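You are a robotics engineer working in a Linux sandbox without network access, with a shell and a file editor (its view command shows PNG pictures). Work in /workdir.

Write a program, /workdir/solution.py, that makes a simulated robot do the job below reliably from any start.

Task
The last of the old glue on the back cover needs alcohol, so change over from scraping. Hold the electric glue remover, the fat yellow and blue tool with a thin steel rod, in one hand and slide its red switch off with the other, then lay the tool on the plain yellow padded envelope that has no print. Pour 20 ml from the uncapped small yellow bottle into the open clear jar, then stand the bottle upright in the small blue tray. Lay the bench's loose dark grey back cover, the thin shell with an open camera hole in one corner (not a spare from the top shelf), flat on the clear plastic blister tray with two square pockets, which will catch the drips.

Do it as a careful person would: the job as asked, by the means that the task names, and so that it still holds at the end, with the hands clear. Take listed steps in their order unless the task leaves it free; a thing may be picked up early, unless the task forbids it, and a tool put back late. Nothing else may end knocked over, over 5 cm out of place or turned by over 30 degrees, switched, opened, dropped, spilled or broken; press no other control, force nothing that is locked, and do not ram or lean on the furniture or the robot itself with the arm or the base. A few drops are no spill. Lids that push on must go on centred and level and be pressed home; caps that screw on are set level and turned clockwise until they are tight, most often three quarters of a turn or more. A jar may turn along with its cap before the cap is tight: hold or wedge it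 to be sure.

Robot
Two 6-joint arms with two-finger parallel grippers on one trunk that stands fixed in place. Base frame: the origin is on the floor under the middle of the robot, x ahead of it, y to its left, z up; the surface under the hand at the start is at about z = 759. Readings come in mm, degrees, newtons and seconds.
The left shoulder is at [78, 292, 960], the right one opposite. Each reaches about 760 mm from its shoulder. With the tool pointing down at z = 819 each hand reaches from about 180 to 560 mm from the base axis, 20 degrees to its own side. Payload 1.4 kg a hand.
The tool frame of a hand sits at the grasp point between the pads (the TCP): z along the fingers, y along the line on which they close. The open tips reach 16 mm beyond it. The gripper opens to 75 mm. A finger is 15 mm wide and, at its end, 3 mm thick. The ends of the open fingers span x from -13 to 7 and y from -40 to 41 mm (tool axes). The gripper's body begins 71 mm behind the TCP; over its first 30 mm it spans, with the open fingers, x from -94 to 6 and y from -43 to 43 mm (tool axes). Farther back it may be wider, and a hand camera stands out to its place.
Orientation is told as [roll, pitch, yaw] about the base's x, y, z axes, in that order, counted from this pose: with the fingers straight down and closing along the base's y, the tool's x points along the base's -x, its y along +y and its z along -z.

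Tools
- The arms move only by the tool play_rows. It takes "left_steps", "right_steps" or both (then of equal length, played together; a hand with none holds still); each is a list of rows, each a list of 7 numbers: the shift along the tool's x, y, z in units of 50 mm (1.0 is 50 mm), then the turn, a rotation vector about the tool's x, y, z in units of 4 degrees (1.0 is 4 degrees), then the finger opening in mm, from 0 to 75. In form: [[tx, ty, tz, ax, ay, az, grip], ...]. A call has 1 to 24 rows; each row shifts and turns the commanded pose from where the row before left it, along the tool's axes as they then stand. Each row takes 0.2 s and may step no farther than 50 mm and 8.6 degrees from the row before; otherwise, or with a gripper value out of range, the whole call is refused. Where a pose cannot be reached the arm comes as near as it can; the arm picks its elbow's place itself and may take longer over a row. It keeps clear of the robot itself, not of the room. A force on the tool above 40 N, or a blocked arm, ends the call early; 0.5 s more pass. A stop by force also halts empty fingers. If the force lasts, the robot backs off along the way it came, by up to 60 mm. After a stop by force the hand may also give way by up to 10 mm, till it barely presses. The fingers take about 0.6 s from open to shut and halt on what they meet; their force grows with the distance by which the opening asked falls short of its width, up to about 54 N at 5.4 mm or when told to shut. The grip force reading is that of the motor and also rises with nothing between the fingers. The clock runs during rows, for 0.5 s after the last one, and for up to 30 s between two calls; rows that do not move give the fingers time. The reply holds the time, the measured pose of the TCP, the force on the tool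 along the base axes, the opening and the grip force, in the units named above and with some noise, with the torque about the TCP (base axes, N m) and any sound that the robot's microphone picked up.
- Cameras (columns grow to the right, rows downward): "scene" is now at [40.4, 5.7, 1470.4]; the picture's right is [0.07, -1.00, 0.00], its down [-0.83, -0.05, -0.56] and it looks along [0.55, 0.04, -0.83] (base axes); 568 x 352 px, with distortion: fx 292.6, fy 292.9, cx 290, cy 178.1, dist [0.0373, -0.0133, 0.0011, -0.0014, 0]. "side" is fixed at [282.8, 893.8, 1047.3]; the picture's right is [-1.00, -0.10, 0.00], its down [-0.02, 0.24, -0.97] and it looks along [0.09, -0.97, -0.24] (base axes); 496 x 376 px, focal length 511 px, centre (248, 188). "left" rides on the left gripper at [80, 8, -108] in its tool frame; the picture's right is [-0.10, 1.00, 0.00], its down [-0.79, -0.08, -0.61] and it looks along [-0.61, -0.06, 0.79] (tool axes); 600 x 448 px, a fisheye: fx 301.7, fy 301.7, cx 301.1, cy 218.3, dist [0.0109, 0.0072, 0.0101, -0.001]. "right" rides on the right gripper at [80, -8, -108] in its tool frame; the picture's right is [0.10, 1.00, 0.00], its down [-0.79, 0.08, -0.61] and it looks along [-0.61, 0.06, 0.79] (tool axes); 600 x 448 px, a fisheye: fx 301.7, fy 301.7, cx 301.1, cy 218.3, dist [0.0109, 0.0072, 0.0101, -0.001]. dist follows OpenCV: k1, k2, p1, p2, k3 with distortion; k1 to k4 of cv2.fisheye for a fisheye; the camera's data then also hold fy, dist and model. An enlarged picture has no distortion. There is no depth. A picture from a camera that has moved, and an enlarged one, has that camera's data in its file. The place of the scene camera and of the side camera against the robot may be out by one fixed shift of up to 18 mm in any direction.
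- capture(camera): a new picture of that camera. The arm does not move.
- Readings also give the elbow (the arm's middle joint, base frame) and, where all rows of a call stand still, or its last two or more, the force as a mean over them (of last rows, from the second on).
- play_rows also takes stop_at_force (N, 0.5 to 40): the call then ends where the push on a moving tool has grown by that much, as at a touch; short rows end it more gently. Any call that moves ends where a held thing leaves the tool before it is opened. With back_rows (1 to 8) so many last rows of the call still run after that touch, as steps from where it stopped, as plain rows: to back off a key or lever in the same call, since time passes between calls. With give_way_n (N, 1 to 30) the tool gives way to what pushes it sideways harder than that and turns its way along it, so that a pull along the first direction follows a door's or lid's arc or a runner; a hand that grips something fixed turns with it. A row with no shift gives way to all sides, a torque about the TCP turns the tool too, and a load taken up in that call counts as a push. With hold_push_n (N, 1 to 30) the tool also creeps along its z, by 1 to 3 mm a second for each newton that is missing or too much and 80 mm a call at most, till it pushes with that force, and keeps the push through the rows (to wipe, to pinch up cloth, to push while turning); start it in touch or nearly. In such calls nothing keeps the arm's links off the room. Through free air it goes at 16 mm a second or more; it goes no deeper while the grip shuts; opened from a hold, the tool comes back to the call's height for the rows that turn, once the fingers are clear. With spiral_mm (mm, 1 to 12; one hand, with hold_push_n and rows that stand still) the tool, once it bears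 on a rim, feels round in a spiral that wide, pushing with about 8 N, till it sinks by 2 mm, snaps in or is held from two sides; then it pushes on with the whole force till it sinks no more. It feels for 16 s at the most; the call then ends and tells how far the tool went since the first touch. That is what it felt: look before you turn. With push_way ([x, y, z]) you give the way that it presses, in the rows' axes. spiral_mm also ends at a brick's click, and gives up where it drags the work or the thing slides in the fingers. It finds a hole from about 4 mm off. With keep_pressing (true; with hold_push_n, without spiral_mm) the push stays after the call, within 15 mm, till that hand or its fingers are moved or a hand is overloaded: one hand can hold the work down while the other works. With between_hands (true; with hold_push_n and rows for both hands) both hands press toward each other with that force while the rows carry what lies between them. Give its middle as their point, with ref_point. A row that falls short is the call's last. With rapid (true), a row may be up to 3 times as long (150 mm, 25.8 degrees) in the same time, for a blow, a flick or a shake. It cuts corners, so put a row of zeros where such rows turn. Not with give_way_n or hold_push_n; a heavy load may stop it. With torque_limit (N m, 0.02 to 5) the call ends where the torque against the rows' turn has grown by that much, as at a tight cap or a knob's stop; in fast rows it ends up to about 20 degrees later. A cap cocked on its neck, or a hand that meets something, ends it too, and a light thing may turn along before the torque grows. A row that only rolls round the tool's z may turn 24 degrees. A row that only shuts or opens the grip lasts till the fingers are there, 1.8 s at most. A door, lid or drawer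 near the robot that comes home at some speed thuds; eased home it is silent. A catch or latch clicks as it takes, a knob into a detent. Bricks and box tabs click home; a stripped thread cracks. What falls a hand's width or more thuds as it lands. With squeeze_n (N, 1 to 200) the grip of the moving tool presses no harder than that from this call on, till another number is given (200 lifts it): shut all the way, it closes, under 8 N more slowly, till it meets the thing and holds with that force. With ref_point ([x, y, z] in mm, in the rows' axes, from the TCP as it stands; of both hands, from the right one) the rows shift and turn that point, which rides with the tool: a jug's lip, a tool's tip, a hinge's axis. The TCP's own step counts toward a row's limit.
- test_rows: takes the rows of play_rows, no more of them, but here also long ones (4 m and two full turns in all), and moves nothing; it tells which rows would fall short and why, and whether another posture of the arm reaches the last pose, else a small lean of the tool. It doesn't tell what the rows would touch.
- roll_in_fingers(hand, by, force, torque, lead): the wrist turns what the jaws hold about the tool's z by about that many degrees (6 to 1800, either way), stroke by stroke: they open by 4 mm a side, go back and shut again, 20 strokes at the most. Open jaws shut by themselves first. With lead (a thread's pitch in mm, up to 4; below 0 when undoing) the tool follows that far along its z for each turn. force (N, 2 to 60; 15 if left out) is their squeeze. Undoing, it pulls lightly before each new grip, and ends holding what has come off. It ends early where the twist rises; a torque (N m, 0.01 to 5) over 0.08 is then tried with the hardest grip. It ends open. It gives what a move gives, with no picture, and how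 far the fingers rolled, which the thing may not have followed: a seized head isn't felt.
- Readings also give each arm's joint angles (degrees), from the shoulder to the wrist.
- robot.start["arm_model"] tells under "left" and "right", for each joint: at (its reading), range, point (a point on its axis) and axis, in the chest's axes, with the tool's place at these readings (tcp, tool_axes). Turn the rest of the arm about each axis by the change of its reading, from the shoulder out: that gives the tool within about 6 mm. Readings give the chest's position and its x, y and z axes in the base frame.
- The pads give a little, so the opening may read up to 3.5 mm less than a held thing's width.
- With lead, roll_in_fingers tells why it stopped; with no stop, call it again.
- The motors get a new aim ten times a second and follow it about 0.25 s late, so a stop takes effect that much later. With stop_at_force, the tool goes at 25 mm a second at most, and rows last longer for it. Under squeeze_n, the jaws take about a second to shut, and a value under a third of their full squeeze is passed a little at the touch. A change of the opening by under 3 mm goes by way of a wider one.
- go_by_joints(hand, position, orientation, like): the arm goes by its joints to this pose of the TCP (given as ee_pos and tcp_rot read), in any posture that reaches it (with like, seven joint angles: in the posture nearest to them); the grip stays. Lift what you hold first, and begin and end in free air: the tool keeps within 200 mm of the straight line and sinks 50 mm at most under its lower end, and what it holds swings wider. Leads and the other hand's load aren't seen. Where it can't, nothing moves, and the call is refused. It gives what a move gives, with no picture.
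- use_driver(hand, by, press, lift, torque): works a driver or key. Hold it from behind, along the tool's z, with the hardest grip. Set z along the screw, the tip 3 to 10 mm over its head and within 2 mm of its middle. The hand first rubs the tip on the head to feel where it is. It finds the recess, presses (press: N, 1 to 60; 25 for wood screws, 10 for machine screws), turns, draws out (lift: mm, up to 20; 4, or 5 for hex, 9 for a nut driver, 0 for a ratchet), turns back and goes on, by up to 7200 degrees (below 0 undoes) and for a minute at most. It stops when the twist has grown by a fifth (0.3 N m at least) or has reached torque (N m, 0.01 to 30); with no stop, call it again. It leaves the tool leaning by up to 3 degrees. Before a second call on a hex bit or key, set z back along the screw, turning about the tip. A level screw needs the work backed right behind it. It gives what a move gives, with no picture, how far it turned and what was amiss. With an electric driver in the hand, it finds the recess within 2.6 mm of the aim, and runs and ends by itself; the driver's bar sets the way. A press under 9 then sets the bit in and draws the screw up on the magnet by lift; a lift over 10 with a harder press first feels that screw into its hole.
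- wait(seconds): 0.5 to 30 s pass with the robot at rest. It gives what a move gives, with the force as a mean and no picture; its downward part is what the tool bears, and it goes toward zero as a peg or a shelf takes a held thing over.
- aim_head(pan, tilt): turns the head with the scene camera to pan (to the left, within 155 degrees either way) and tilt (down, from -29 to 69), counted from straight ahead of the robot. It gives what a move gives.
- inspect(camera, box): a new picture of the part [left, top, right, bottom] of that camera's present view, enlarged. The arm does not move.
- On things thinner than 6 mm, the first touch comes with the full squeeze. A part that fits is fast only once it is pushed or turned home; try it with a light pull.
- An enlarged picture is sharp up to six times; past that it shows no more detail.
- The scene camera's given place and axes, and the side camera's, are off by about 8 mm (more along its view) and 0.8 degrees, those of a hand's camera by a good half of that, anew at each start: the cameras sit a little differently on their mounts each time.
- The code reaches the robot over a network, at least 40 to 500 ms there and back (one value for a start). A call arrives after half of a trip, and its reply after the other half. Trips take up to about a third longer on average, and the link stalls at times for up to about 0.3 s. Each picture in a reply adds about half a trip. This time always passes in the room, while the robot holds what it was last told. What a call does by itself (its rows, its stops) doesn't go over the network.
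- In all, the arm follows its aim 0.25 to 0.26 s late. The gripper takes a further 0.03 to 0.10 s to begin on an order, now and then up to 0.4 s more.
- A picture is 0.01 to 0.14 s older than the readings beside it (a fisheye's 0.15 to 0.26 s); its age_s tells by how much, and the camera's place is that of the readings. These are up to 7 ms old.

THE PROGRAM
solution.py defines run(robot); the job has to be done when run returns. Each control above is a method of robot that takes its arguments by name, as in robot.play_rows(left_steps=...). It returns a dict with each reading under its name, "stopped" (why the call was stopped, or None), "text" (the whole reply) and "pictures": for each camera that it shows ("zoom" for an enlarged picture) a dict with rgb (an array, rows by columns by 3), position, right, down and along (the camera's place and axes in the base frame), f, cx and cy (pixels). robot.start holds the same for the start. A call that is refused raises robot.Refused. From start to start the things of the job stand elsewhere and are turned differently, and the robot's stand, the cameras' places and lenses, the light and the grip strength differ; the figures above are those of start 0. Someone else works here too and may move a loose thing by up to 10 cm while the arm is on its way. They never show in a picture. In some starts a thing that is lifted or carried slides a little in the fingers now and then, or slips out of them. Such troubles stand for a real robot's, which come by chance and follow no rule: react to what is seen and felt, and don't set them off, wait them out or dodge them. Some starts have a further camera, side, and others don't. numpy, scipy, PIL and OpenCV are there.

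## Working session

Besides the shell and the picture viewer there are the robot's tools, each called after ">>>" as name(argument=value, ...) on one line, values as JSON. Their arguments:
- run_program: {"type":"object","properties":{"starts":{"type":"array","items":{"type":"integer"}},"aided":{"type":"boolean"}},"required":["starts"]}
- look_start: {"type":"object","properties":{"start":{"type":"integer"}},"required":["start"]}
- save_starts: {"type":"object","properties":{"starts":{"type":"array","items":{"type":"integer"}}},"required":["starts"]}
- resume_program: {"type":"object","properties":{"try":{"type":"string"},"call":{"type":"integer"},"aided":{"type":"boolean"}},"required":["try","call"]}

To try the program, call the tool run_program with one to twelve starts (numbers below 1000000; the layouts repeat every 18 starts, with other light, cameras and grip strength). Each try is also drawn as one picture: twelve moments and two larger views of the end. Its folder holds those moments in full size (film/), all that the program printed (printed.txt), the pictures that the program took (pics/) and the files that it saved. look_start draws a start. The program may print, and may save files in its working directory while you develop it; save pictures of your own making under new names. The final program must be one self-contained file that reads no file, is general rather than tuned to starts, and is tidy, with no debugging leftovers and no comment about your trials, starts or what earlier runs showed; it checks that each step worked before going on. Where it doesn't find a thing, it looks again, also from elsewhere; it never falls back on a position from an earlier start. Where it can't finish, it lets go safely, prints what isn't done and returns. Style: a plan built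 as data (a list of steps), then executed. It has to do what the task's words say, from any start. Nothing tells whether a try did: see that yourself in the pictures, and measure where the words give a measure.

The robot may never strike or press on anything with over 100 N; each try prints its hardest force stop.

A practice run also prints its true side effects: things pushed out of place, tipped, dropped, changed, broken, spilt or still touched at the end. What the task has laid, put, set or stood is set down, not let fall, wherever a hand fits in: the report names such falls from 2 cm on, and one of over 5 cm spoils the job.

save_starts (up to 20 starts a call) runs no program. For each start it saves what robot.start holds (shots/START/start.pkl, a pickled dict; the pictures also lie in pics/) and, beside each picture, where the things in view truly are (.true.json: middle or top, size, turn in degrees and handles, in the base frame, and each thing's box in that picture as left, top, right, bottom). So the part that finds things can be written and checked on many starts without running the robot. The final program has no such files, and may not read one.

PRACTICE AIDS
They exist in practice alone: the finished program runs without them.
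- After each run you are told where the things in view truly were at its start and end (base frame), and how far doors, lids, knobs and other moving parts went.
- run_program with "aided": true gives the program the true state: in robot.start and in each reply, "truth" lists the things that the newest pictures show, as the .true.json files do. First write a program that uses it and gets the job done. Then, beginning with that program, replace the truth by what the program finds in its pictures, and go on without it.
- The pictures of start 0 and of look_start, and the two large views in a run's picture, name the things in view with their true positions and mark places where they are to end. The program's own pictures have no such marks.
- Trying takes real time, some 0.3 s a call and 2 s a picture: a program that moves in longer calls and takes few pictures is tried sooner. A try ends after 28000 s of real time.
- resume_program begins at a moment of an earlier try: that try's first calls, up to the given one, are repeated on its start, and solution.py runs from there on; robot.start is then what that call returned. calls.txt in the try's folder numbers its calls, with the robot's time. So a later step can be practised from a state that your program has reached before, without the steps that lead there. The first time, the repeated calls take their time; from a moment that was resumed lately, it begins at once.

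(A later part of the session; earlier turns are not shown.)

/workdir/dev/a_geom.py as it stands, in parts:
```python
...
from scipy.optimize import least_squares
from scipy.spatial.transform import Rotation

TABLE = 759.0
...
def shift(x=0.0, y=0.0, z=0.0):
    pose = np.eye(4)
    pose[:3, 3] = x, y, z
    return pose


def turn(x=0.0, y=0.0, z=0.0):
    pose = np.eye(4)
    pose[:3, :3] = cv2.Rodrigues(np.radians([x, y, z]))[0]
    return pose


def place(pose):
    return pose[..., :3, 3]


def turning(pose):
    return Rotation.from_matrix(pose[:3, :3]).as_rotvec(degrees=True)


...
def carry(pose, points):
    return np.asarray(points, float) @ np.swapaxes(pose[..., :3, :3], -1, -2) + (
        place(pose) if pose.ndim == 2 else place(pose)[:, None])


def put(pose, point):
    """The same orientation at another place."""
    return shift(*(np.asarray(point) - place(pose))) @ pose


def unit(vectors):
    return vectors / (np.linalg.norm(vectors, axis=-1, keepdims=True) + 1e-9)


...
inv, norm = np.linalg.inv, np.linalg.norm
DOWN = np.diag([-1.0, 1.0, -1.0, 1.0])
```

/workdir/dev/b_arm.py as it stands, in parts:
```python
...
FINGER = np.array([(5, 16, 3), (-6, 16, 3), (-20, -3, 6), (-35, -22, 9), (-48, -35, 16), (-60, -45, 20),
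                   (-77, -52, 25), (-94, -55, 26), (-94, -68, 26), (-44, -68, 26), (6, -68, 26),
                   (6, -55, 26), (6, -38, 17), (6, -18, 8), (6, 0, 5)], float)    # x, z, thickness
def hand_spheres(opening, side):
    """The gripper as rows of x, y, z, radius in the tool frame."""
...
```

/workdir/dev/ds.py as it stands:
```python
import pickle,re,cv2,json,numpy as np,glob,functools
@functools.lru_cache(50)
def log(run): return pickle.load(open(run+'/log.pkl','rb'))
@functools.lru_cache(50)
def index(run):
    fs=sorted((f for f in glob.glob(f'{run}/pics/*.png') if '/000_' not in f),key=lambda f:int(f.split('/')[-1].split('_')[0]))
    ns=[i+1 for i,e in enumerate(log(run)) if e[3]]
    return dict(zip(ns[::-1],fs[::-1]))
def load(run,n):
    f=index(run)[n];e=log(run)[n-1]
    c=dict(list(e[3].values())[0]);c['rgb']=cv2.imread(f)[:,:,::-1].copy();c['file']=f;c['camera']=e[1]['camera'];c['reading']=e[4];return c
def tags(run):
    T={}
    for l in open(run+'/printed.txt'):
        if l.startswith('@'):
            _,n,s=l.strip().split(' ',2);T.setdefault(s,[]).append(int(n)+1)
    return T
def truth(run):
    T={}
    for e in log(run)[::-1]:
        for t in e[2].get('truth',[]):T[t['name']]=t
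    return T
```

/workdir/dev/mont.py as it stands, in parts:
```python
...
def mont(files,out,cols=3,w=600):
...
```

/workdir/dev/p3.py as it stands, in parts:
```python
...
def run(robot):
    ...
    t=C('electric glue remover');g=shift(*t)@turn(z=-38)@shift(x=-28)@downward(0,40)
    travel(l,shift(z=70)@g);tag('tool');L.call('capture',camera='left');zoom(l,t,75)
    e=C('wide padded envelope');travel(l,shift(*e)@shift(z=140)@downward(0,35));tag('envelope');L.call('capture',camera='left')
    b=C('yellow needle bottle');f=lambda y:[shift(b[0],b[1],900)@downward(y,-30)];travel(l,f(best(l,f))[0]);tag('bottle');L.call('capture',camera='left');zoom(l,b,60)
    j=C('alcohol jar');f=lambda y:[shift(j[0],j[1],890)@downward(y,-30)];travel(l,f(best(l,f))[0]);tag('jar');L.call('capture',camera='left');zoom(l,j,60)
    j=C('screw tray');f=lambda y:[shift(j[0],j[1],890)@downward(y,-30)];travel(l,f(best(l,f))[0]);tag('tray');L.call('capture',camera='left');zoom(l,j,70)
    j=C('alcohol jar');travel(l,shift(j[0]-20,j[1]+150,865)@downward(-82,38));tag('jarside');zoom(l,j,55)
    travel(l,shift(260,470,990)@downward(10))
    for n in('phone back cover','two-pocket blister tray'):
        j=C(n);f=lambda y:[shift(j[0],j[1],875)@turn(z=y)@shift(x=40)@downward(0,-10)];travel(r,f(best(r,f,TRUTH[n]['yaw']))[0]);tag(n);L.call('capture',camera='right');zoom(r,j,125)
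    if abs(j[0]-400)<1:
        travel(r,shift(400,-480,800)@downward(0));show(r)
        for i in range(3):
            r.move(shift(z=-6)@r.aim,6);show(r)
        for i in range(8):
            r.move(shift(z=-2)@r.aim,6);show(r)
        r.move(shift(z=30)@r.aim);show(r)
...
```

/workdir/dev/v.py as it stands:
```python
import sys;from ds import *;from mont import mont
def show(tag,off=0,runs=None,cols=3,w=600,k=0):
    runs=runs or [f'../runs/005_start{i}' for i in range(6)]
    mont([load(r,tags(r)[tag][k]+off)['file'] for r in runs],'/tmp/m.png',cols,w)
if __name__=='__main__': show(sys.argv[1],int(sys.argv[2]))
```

View /tmp/m.png

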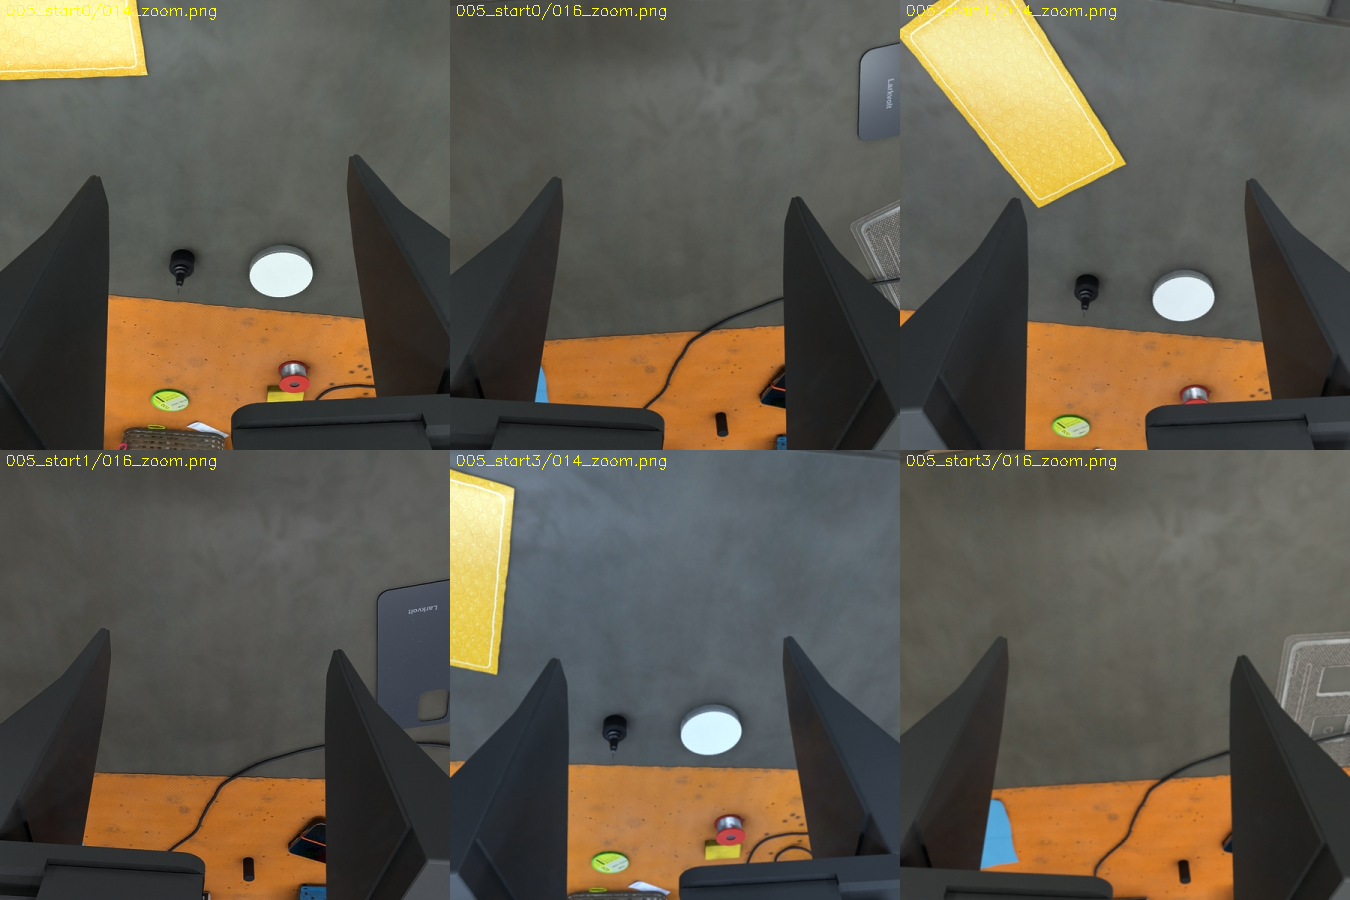

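```bash
cd /workdir/dev; cat > c_vision.py <<'E'


# ---------------------------------------------------------------- pictures and shapes

def rounded(length, width, radius, z=0.0, x=0.0, y=0.0):
    """A closed, level outline with round corners."""
    angles = (np.arange(49) + 0.5) * np.pi / 24
    circle = np.stack([np.cos(angles), np.sin(angles)], 1)
    flat = radius * circle + np.sign(circle) * [length / 2 - radius, width / 2 - radius] + [x, y]
    return np.c_[flat, np.full(49, z)]


def ring(radius, z):
    return rounded(2 * radius, 2 * radius, radius, z)


def area(length, width, z, x=0.0, y=0.0):
    """Points that fill a level rectangle."""
    xs, ys = (np.linspace(-size / 2, size / 2, int(np.clip(size / 3, 2, 12))) for size in (length, width))
    return np.array([(x + a, y + b, z) for a in xs for b in ys])


def dotted(line, spacing=2.0):
    """Evenly spaced points on a polyline, each with its direction: rows of six numbers."""
    line = np.asarray(line, float)
    lengths = np.r_[0, np.cumsum(norm(np.diff(line, axis=0), axis=1))]
    marks = np.linspace(0, lengths[-1], int(lengths[-1] / spacing) + 2)
    dots = np.stack([np.interp(marks, lengths, line[:, k]) for k in range(3)], 1)
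    return np.c_[(dots[1:] + dots[:-1]) / 2, unit(np.diff(dots, axis=0))]


def ramp(values, low, high):
    return np.clip((values - low) / (high - low), 0, 1)


def edge_field(rgb, smooth):
    """Per pixel, the squared colour gradient as a complex number (two channels)."""
    lab = cv2.GaussianBlur(cv2.cvtColor(rgb, cv2.COLOR_RGB2Lab), (0, 0), 0.8) * np.float32([1, 1.3, 1.3])
    gx, gy = (cv2.Sobel(lab, -1, k, 1 - k, scale=0.125) for k in (1, 0))
    return cv2.GaussianBlur(np.dstack([(gx * gx - gy * gy).sum(2), 2 * (gx * gy).sum(2)]), (0, 0), smooth)


def tint(rgb, colour):
    """How well each pixel of a white-balanced picture has the colour, from 0 to 1."""
    hue, sat, value = cv2.split(cv2.cvtColor(rgb, cv2.COLOR_RGB2HSV))
    if colour in HUES:
        middle, spread, least = HUES[colour]
        return ramp(abs((hue - middle + 180) % 360 - 180), spread + 4, spread) * ramp(sat, least - 0.1, least) * ramp(
            value, 0.12, 0.2)
    if colour == "slate":
        return ramp((rgb[..., 2] - rgb[..., 0]) / (value + 0.05), 0.03, 0.1) * ramp(sat, 0.55, 0.45)
    if colour == "pale":
        return ramp(value, 0.5, 0.62) * ramp(sat, 0.45, 0.35)
    if colour == "glint":
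        peaks = cv2.morphologyEx(value, cv2.MORPH_TOPHAT, np.ones((7, 7))) * ramp(sat, 0.35, 0.2)
        return ramp(cv2.GaussianBlur(peaks, (0, 0), 3), 0.015, 0.05)
    return ramp(value, 0.24, 0.16)


HUES = {"yellow": (49, 11, 0.5), "blue": (224, 20, 0.5), "red": (356, 10, 0.6)}     # hue, spread, saturation


class View:
    """A picture without distortion, with the pose of its camera."""

    def __init__(self, rgb, pose, focal, centre):
        self.rgb, self.pose, self.focal, self.centre = np.clip(rgb, 0, 1).astype(np.float32), pose, focal, centre
        self.clear = np.ones(rgb.shape[:2], np.float32)
        self.edges = edge_field(self.rgb, 1.2)

    def pixels(self, points):
        local = carry(inv(self.pose), points)
        return self.centre + self.focal * local[..., :2] / np.maximum(local[..., 2:], 5.0)

    def hide(self, points):
        """Ignore the part of the picture behind the convex hull of the points."""
        hull = cv2.convexHull(np.clip(self.pixels(points), -3e4, 3e4).astype(np.int32))
        cv2.fillConvexPoly(self.clear, hull, 0)
        cv2.polylines(self.clear, [hull], True, 0, 9)

    @staticmethod
    def sample(image, pixels):
        return cv2.remap(image, np.float32(pixels).reshape(len(pixels), -1, 2), None, cv2.INTER_LINEAR)

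    def profiles(self, dots, offsets):
        """Edge strength (0 to 1) across each dot at the offsets (mm), with pixels, normals and scale."""
        at = self.pixels(dots[:, :3])
        normal = unit(self.pixels(dots[:, :3] + 0.1 * dots[:, 3:]) - at)[:, ::-1] * [1, -1]
        scale = self.focal / np.maximum(carry(inv(self.pose), dots[:, :3])[:, 2], 5.0)
        across = at[:, None] + (scale[:, None] * normal)[:, None] * offsets[:, None]
        square = np.stack([normal[:, 0] ** 2 - normal[:, 1] ** 2, 2 * normal[:, 0] * normal[:, 1]], 1)
        field = self.sample(self.edges, across)
        power = 3 * (field * square[:, None]).sum(-1) - 2 * norm(field, axis=-1)
        slope = np.sqrt(np.maximum(power, 0))
        return slope / (slope + 1.5) * self.sample(self.clear, across), at, normal, scale


class Shape:
    """What a thing looks like, with the origin in the middle of its foot.

    lines are always visible, bands lie on the first solid, solids are convex and show their outline;
    patches are (colour, weight, points); the shape repeats after `turns` degrees (0 if round).
    """

    def __init__(self, radius, height, turns, lines=(), bands=(), solids=(), patches=()):
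        self.radius, self.height, self.turns, self.solids, self.patches = radius, height, turns, solids, patches
        self.lines, self.bands = (np.vstack([np.zeros((0, 6))] + [dotted(line) for line in group])
                                  for group in (lines, bands))

    def dots(self, pose, view):
        """The edges that the view should show of the thing at this pose, in the base frame."""
        eye, parts = place(inv(pose) @ view.pose), [self.lines]
        if len(self.bands):
            hull = ConvexHull(self.solids[0]).equations
            outward = hull[(self.bands[:, :3] @ hull[:, :3].T + hull[:, 3]).argmax(1), :3]
            parts.append(self.bands[(outward * unit(eye - self.bands[:, :3])).sum(1) > 0.2])
        for solid in self.solids:
            corners = cv2.convexHull(np.float32(view.pixels(carry(pose, solid))), returnPoints=False)[:, 0]
            parts.append(dotted(solid[np.r_[corners, corners[0]]]))
        dots = np.vstack(parts)
        return np.c_[carry(pose, dots[:, :3]), dots[:, 3:] @ pose[:3, :3].T]

    def search(self, view, guess, reach, count):
        """The most likely upright poses within reach (x, y) of the guess, from views flattened onto level planes."""
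        cell, pad = 2.0, int(self.radius / 2) + 8
        xs, ys = (place(guess)[k] + cell * np.arange(-(size // cell) - pad, size // cell + pad + 1)
                  for k, size in enumerate(np.broadcast_to(reach, 2)))
        fine = np.dstack(np.meshgrid(*(np.interp(np.arange(2 * len(v)) / 2 - 0.25, np.arange(len(v)), v)
                                       for v in (xs, ys))))

        def flat(image, z):
            points = np.dstack([fine, np.full(fine.shape[:2], place(guess)[2] + z)])
            return view.sample(image, view.pixels(points))

        def coarse(image, z):
            clear = cv2.erode(flat(view.clear, z), np.ones((5, 5)))
            return cv2.GaussianBlur(cv2.resize(image * clear, (len(xs), len(ys)), interpolation=cv2.INTER_AREA),
                                    (0, 0), 0.9)

        layers = [(coarse(flat(tint(view.rgb, colour), points[0, 2]), points[0, 2]), points, weight / len(points), None)
                  for colour, weight, points in self.patches]
        for z in np.unique(np.round(self.lines[:, 2] / 6)) * 6:
            field = edge_field(flat(cv2.GaussianBlur(view.rgb, (0, 0), 0.8), z), 1.0)
            field /= norm(field, axis=2, keepdims=True) + 2.0
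            dots = self.lines[abs(self.lines[:, 2] - z) <= 3]
            layers += [(coarse(field[..., k], z), dots, 1.5 / len(self.lines), k) for k in (0, 1)]
        best, best_yaw = np.full((len(ys), len(xs)), -9.0, np.float32), np.zeros((len(ys), len(xs)))
        for yaw in np.arange(0, self.turns or 1, 5):
            score = 0
            for image, points, weight, part in layers:
                if part is not None:
                    double = 2 * (np.arctan2(points[:, 4], points[:, 3]) + np.radians(yaw + 90))
                    weight = weight * (np.sin(double) if part else np.cos(double))
                cells = np.round(carry(turn(z=yaw), points[:, :3]) / cell).astype(int) + pad
                kernel = np.zeros((2 * pad + 1, 2 * pad + 1), np.float32)
                np.add.at(kernel, (cells[:, 1], cells[:, 0]), weight)
                score = score + cv2.filter2D(image, -1, kernel, borderType=cv2.BORDER_CONSTANT)
            best_yaw[score > best], best = yaw, np.maximum(best, score)
        best, best_yaw, poses = best[pad:-pad, pad:-pad].copy(), best_yaw[pad:-pad, pad:-pad], []
        for _ in range(count):
            row, column = np.unravel_index(best.argmax(), best.shape)
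            poses.append(shift(xs[column + pad], ys[row + pad], place(guess)[2]) @ turn(z=best_yaw[row, column]))
            cv2.circle(best, (int(column), int(row)), 6, -9.0, -1)
        return poses

    def fit(self, view, start, doubt=(30, 30, 10, 3, 3, 20), first=4.0):
        """Lay the edges on the picture's; doubt tells how far the start may be off (mm, degrees, own axes)."""
        doubt, state = np.array(doubt, float), np.zeros(6)

        def posed(values):
            return start @ shift(*values[:3]) @ turn(*values[3:])

        for spread in np.repeat(np.geomspace(first, 0.5, 6), 2):
            pose, offsets = posed(state), spread * np.linspace(-2.2, 2.2, 45)
            dots = self.dots(pose, view)
            strength, at, normal, scale = view.profiles(dots, offsets)
            peaks = strength * (strength >= np.maximum(np.roll(strength, 1, 1), np.roll(strength, -1, 1)))
            peaks = peaks[:, 1:-1] ** 2 * np.exp(-(offsets[1:-1] / spread) ** 2 / 2)
            gaps, trust = offsets[1:-1][peaks.argmax(1)], ramp(peaks.max(1), 0.02, 0.3)
            own = carry(inv(pose), dots[:, :3])
            slopes = np.stack([((view.pixels(carry(posed(state + nudge), own)) - at) * normal).sum(1) / scale / 0.01
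                               for nudge in 0.01 * np.eye(6)], 1)
            step = np.zeros(6)
            for _ in range(4):
                weights = trust / (1 + ((gaps - slopes @ step) / (0.5 * spread)) ** 2) / (2 * spread ** 2)
                step = np.linalg.solve(slopes.T * weights @ slopes + np.diag(doubt ** -2),
                                       slopes.T @ (weights * gaps) - state / doubt ** 2)
            state += step
        return posed(state)

    def merit(self, view, pose):
        """From 0 to 1: how much of the edges and colours the view confirms at this pose."""
        strength, at, _, scale = view.profiles(self.dots(pose, view), np.linspace(-0.7, 0.7, 9))
        seen = view.sample(view.clear, at)[:, 0]
        edges = ramp(strength.max(1), 0.25, 0.45) @ seen / max(seen.sum(), 0.55 * len(seen))
        agree = total = 1e-6
        for colour, weight, points in self.patches:
            at = view.pixels(carry(pose, points))
            seen, has = (view.sample(image, at)[:, 0] for image in (view.clear, tint(view.rgb, colour)))
            agree += abs(weight) * np.mean(seen * (has if weight > 0 else 1 - has))
            total += abs(weight) * np.mean(seen)
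        return edges * agree / total
E
sed -i 's/^from scipy.spatial.transform import Rotation/from scipy.spatial import ConvexHull\nfrom scipy.spatial.transform import Rotation/' a_geom.py
cat > d_shapes.py <<'E'


def girdle(x, scale=1.0):
    """The glue remover's cross-section at x."""
    circle = ring(1.0, 0.0)[:, :2]
    section = np.sign(circle) * abs(circle) ** TP['e'] * [TP['w'], TP['h']] * scale
    return np.c_[np.full(len(section), x), section[:, 0], section[:, 1] + 12.5]


TP = dict(e=0.7, w=17.5, h=12.5)
SHAPES = {
    "envelope": Shape(98, 3, 180, lines=[rounded(92, 172, 1, 2)],
                      patches=[("yellow", 1, area(80, 160, 2)), ("yellow", -1, rounded(104, 184, 52, 2))]),
    "cover": Shape(87, 2, 360, lines=[rounded(73, 158, 9, 1.5)],
                   patches=[("slate", 1, area(62, 100, 2, 0, -22))]),
    "blister": Shape(100, 4, 180, lines=[rounded(104, 172, 8, 1)],
                     patches=[("glint", 1, area(80, 150, 3))]),
    "tray": Shape(49, 12, 180, lines=[rounded(80, 56, 6, 12)],
                  patches=[("blue", 1, area(72, 48, 8)), ("blue", -1, rounded(100, 76, 38, 8))]),
    "jar": Shape(30, 64, 0, lines=[ring(28.5, 64), ring(29, 1)], patches=[]),
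    "bottle": Shape(18, 95, 0, lines=[ring(10.5, 95)], solids=[np.vstack([ring(18, 3), ring(18, 70)])],
                    patches=[("yellow", 1, ring(12, 10)), ("yellow", 1, ring(12, 60))]),
    "tool": Shape(55, 25, 360, lines=[rounded(17, 11, 0.5, 25, -2)], bands=[girdle(x) for x in (-36, -14, 9, 40)],
                  solids=[np.vstack([girdle(x, k) for x, k in ((-50.5, .55), (-47, .82), (-40, .97), (-30, 1), (30, 1), (42, .93), (50.5, .6))])],
                  patches=[("yellow", 1, area(16, 8, 23, -2, 10)), ("blue", 1, area(16, 4, 22, -2, -12)), ("pale", 1, area(24, 24, 24, 25)), ("yellow", 1, area(6, 14, 22, -42, 3))]),
}
E
cat > vt.py <<'E'
import sys;sys.path.insert(0,'/workdir/dev')
from ds import *;from mont import mont
import time
for f in('a_geom','b_arm','c_vision','d_shapes'): exec(open(f'/workdir/dev/{f}.py').read())
np.set_printoptions(suppress=True,precision=2,linewidth=200)
NAMES=dict(envelope='wide padded envelope',cover='phone back cover',blister='two-pocket blister tray',tray='screw tray',jar='alcohol jar',bottle='yellow needle bottle',tool='electric glue remover')
RUNS=[f'/workdir/runs/005_start{i}' for i in range(6)]
def campose(c):
    P=np.eye(4);u,_,v=np.linalg.svd(np.array([c['right'],c['down'],c['along']]).T);P[:3,:3]=u@v;P[:3,3]=c['position'];return P
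def grey(rgb):
    p=rgb.reshape(-1,3)[::7]/255.;s=1-p.min(1)/(p.max(1)+1e-3);return np.median(p[(s<.3)&(p.max(1)>.25)&(p.max(1)<.7)],0)
def handpose(c,name):
    r=c['reading'];roll,pitch,yaw=r[name+'_tcp_rot'];return shift(*r[name+'_ee_pos'])@turn(z=yaw)@turn(y=pitch)@turn(x=roll)@DOWN
def view(run,n,hide=True):
    c=load(run,n);g=grey(load(run,tags(run)['fingers '+c['camera']][0])['rgb'])
    v=View(c['rgb']/255.*g.mean()/g,campose(c),c['f'],np.array([c['cx'],c['cy']])-.5);v.hand=handpose(c,c['camera']);v.width=c['reading'][c['camera']+'_gripper_width']
    if hide:
        S=hand_spheres(v.width,1)[:4*len(FINGER),:3]
        for s in(-1,1): v.hide(carry(v.hand,S[S[:,1]*s>0]))
    return v
def tpose(run,k):
    t=truth(run)[NAMES[k]];return shift(*t['centre'][:2],TABLE+(k=='tool'))@turn(z=t['yaw'])
def draw(v,S,P,col=(0,255,0)):
    im=np.ascontiguousarray((v.rgb[:,:,::-1]*255*(.6+.4*v.clear[...,None])).astype(np.uint8))
    for u in v.pixels(S.dots(P,v)[:,:3]): cv2.circle(im,tuple(int(x*8) for x in np.clip(u,-1e3,1e4)),7,col,-1,cv2.LINE_AA,3)
    return im
def rect(v,P,z,hx,hy,k=4):
    g=np.dstack(np.meshgrid(np.arange(-hx,hx,1/k),-np.arange(-hy,hy,1/k)));g=np.dstack([g,np.full(g.shape[:2],z)])
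    return v.sample(v.rgb,v.pixels(carry(P,g)))
def grid(im,hx,hy,k=4,st=10):
    im=np.ascontiguousarray((np.clip(im,0,1)[:,:,::-1]*255).astype(np.uint8));o=im.copy()
    for x in range(-(hx//st)*st,hx,st): cv2.line(o,(int((x+hx)*k),0),(int((x+hx)*k),9999),(0,255,0) if x else (0,0,255),1)
    for y in range(-(hy//st)*st,hy,st): cv2.line(o,(0,int((hy-y)*k)),(9999,int((hy-y)*k)),(0,255,0) if y else (0,0,255),1)
    return cv2.addWeighted(im,.75,o,.25,0)
E
cat > t3.py <<'E'
from vt import *
TAG=dict(cover='phone back cover',blister='two-pocket blister tray',tray='tray',jar='jar',bottle='bottle',tool='tool')
def fits(k,pr=True):
    out=[]
    for r in RUNS:
        v=view(r,tags(r)[TAG[k]][0]+1);S=SHAPES[k];T=tpose(r,k);t0=time.time()
        c=S.search(v,put(np.eye(4),place(T)),50,3);t1=time.time();Ps=[S.fit(v,p) for p in c];m=[S.merit(v,p) for p in Ps];P=Ps[np.argmax(m)]
        if pr:print(k,r[-1],'%.2f %.2f'%(t1-t0,time.time()-t1),np.array(m),place(P)-place(T),turning(P@inv(T)) if S.turns else P[:3,2]*57)
        out.append((v,P))
    return out
if __name__=='__main__':
    ims=[]
    for k in sys.argv[1:]:
        ims+=[draw(v,SHAPES[k],P) for v,P in fits(k)]
    mont(ims,'/tmp/m.png',6 if len(ims)>6 else 3,300 if len(ims)>6 else 500)
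E
python t3.py cover blister tray jar bottle tool
```

```text
cover 0 0.96 0.21 [1.   0.66 0.56] [ 4.67  3.4  -5.06] [-0.36 -1.71 -0.33]
cover 1 1.02 0.20 [1.   0.68 0.49] [ 8.27 -5.61 -4.43] [ 0.78  0.85 -6.24]
cover 2 1.03 0.23 [1.   0.57 0.56] [-7.67 -0.55  5.82] [-0.48  1.63 -0.93]
cover 3 0.98 0.21 [1.   0.6  0.56] [-1.98 12.99 -0.99] [2.08 1.17 0.91]
cover 4 1.03 0.19 [1.   0.57 1.  ] [-7.75  0.2   0.28] [-0.32  2.81  1.06]
cover 5 1.17 0.24 [1.   1.   0.57] [-0.96 24.4  12.41] [ 2.24 -2.25  2.58]
blister 0 0.76 0.20 [0.86 0.8  0.61] [ 7.45 -7.25 -2.66] [ -4.94   1.84 179.14]
blister 1 0.73 0.23 [0.63 0.52 0.63] [-18.16   6.34  -4.61] [-1.74 -0.76 -5.59]
blister 2 0.67 0.27 [0.72 0.64 0.79] [-2.32 -0.76 -7.02] [ 4.32 -2.89 -2.23]
blister 3 0.65 0.19 [0.82 0.42 0.73] [ 1.45 -6.1   0.93] [   1.22   -2.82 -179.9 ]
blister 4 0.69 0.22 [0.51 0.81 0.84] [-4.42 -5.85 -4.27] [-0.81  1.77  0.96]
blister 5 0.72 0.28 [0.81 0.64 0.8 ] [ 11.65  14.79 -10.19] [ 0.   -2.33  1.54]
tray 0 0.62 0.30 [0.73 0.55 0.73] [4.22 2.29 8.56] [ 0.18 -0.29 -2.06]
tray 1 0.54 0.28 [0.99 0.56 0.93] [-2.67 -9.72  0.88] [-2.11 -0.88 -2.42]
tray 2 0.56 0.30 [0.99 0.43 0.54] [ 0.15 -6.91  3.29] [-1.84  0.51 -0.71]
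tray 3 0.59 0.31 [0.99 0.5  0.73] [ -7.39   9.24 -12.46] [  3.52  -1.23 178.91]
tray 4 0.59 0.29 [0.99 0.77 0.93] [ 1.57 -6.74 -3.72] [-1.56  0.23  0.3 ]
tray 5 0.57 0.27 [1.   0.72 0.76] [-4.44 -7.78 -4.34] [-1.16 -0.69  0.13]
jar 0 0.07 0.20 [0.88 0.53 0.36] [3.78 2.66 5.14] [ 1.65 -0.59 56.97]
jar 1 0.07 0.20 [0.92 0.47 0.53] [ -6.1  -13.54 -10.78] [ 2.52  1.81 56.92]
jar 2 0.08 0.23 [0.98 0.32 0.26] [-7.22 -4.9  -9.25] [ 1.55  0.39 56.98]
jar 3 0.08 0.15 [0.72 0.26 0.58] [-8.8   6.28 -1.57] [ 0.39 -0.03 57.  ]
jar 4 0.08 0.20 [0.88 0.51 0.55] [-0.86 -7.78 -4.85] [ 2.55  2.17 56.9 ]
jar 5 0.09 0.17 [0.9  0.36 0.65] [ -0.96 -10.9   -8.14] [ 0.98  0.27 56.99]
bottle 0 0.09 0.31 [0.79 0.79 0.02] [ 6.44 -0.25  2.93] [-0.35 -0.37 57.  ]
bottle 1 0.10 0.34 [0.73 0.09 0.08] [ -7.19 -16.51 -11.37] [ 0.13  1.66 56.98]
bottle 2 0.09 0.26 [0.73 0.76 0.16] [-0.16 -3.6  -1.34] [ 0.33  0.17 57.  ]
bottle 3 0.08 0.28 [0.72 0.12 0.71] [ 8.81  1.57 -4.21] [ 1.28  1.46 56.97]
bottle 4 0.09 0.32 [0.79 0.26 0.04] [-1.01 -8.19 -6.24] [ 0.73 -0.18 56.99]
bottle 5 0.10 0.31 [0.76 0.23 0.06] [-6.98 -9.27 -6.84] [ 1.49 -1.03 56.97]
tool 0 1.61 0.64 [0.9  0.57 0.27] [-8.01  8.09 -0.61] [-0.03  0.58 -0.42]
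tool 1 1.54 0.75 [0.9  0.89 0.4 ] [ 5.84 -3.   11.14] [-1.99 -1.9  -2.3 ]
tool 2 1.65 0.67 [0.89 0.39 0.87] [0.16 2.11 9.39] [-0.32 -1.46 -2.56]
tool 3 1.40 0.51 [0.89 0.29 0.29] [ 1.17 -3.48  1.62] [-1.12  1.27 -1.64]
tool 4 1.39 0.59 [0.92 0.51 0.25] [0.86 0.58 2.86] [-0.77 -0.73  1.03]
tool 5 1.44 0.57 [0.92 0.39 0.53] [3.73 0.57 5.51] [-1.1  -1.09  0.21]
```

View /tmp/m.png

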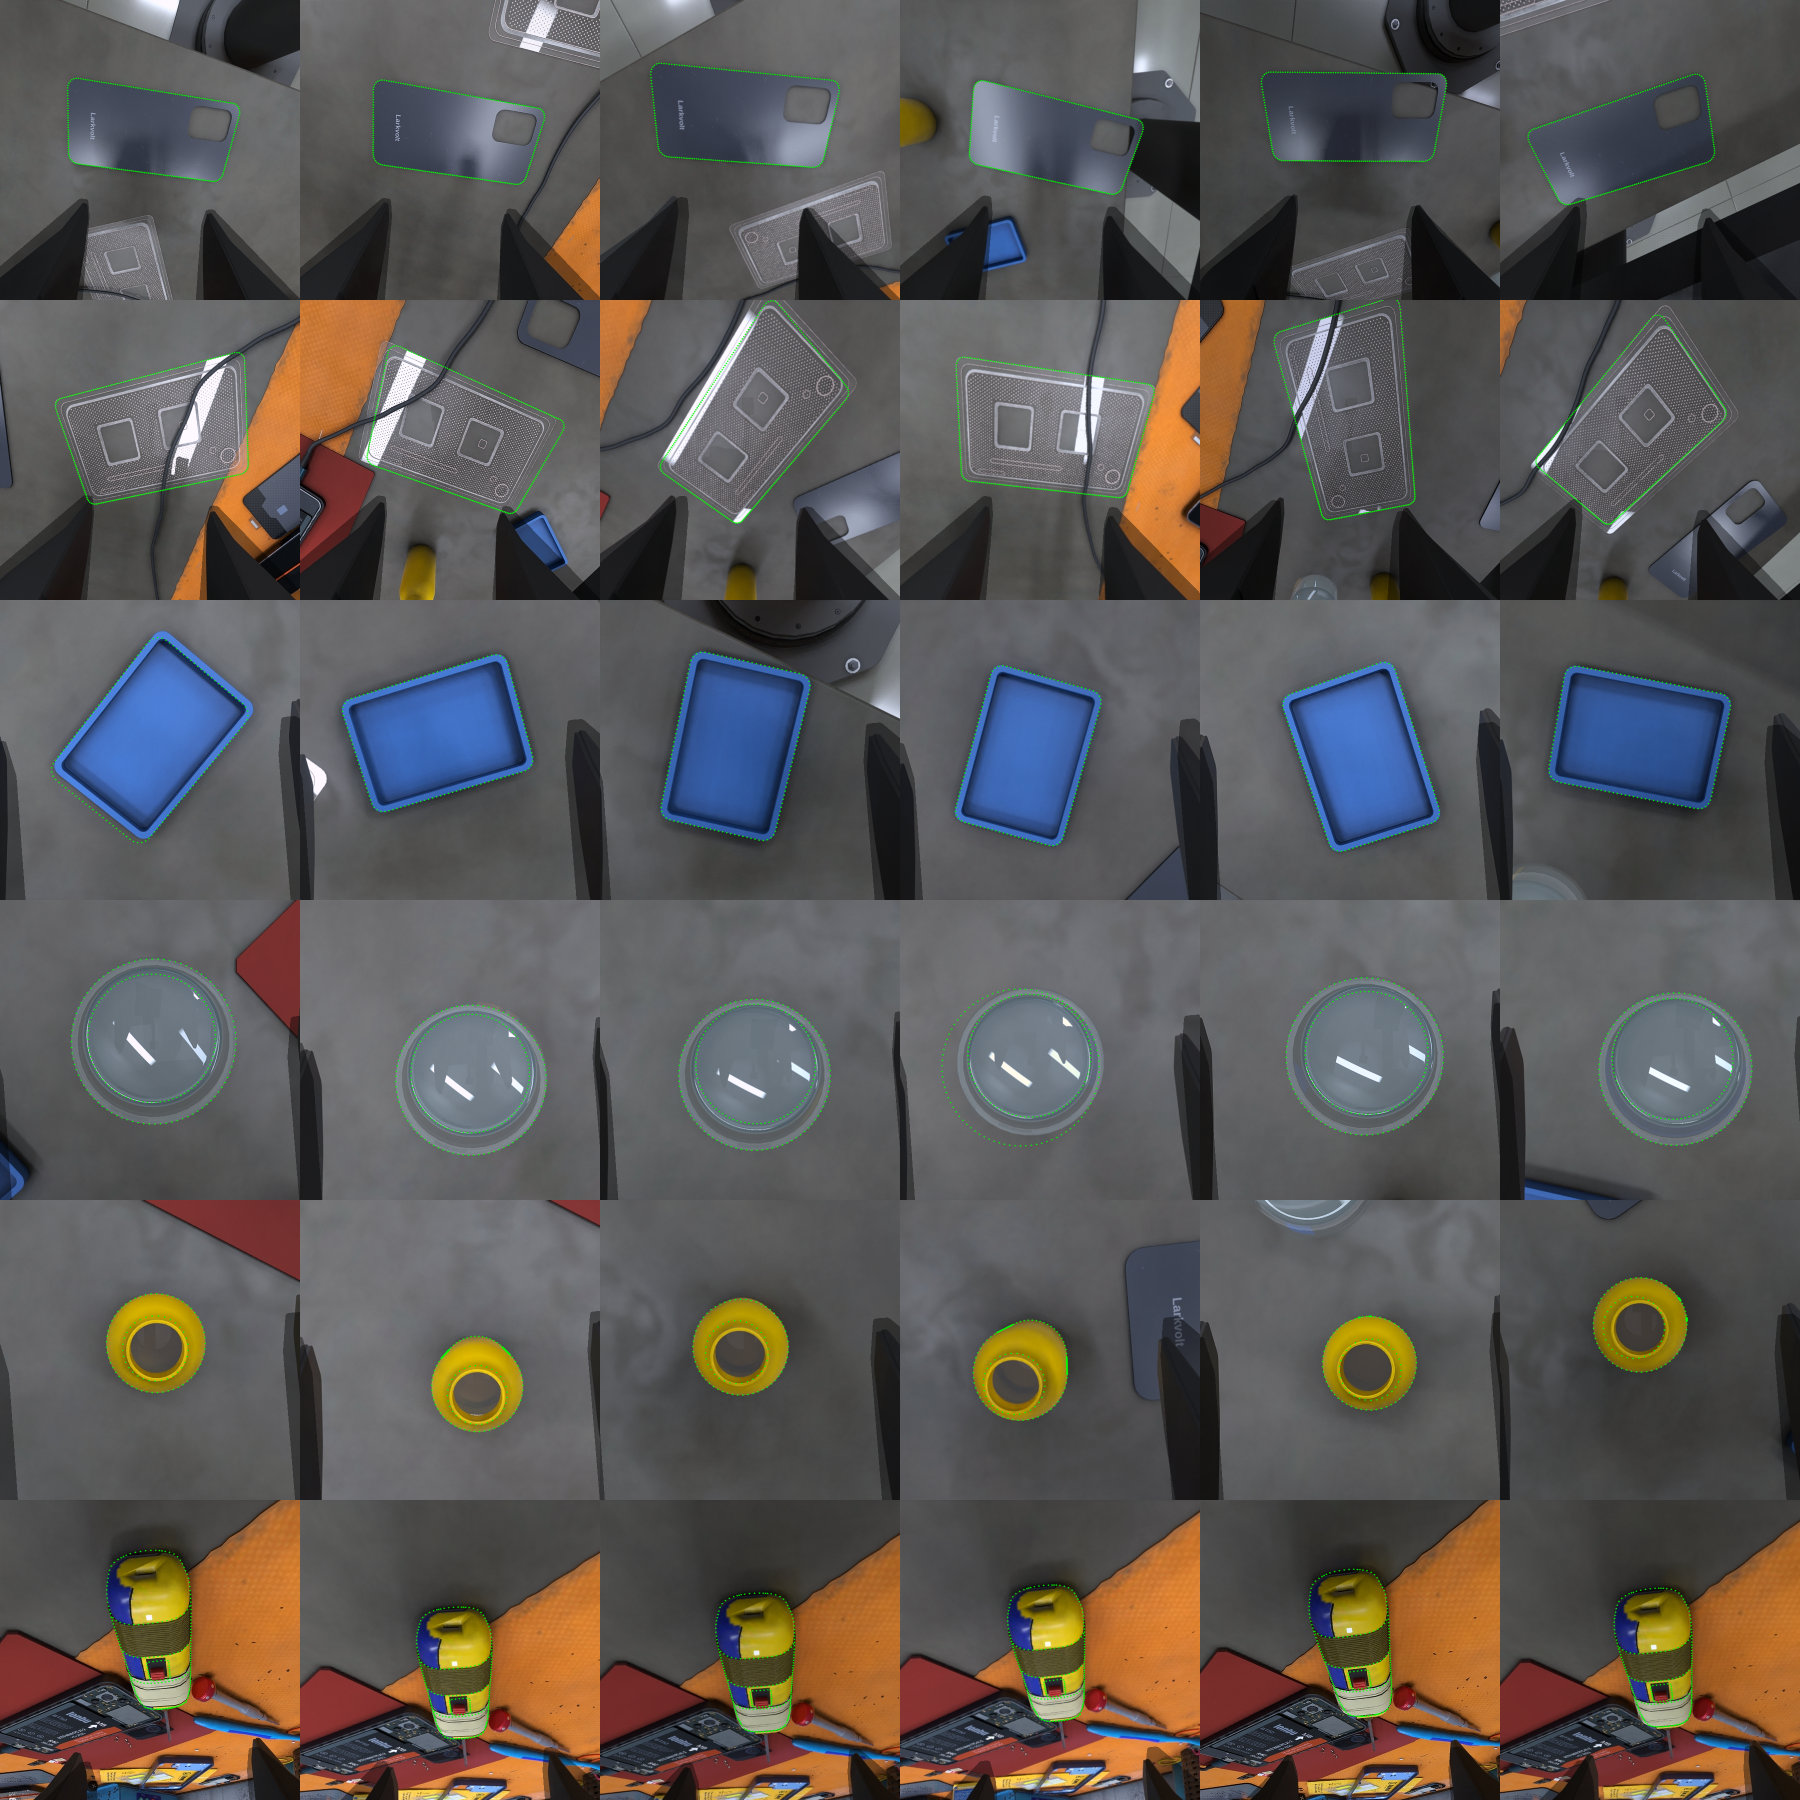

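```bash
cd /workdir/dev; cat > t4.py <<'E'
from t3 import *
F=fits('cover',0);a=np.mean([rect(v,P,1.5,50,90) for v,P in F],0)
F=fits('blister',0);b=[rect(v,P,3,60,90) for v,P in (F[0],F[3])]
F=fits('tray',0);c=np.mean([rect(v,P,12,50,45) for v,P in F[1:]],0)
r=RUNS[3];v=view(r,tags(r)['fingers left'][0])
cv2.imwrite('/tmp/m.png',np.hstack([grid(a*1.5,50,90),grid(b[0],60,90),grid(b[1],60,90),np.vstack([grid(c,50,45)]*2)]))
E
python t4.py; python v.py jarside 0; cp /tmp/m.png /tmp/m2.png; python t4.py
```

```text
(no output)
```

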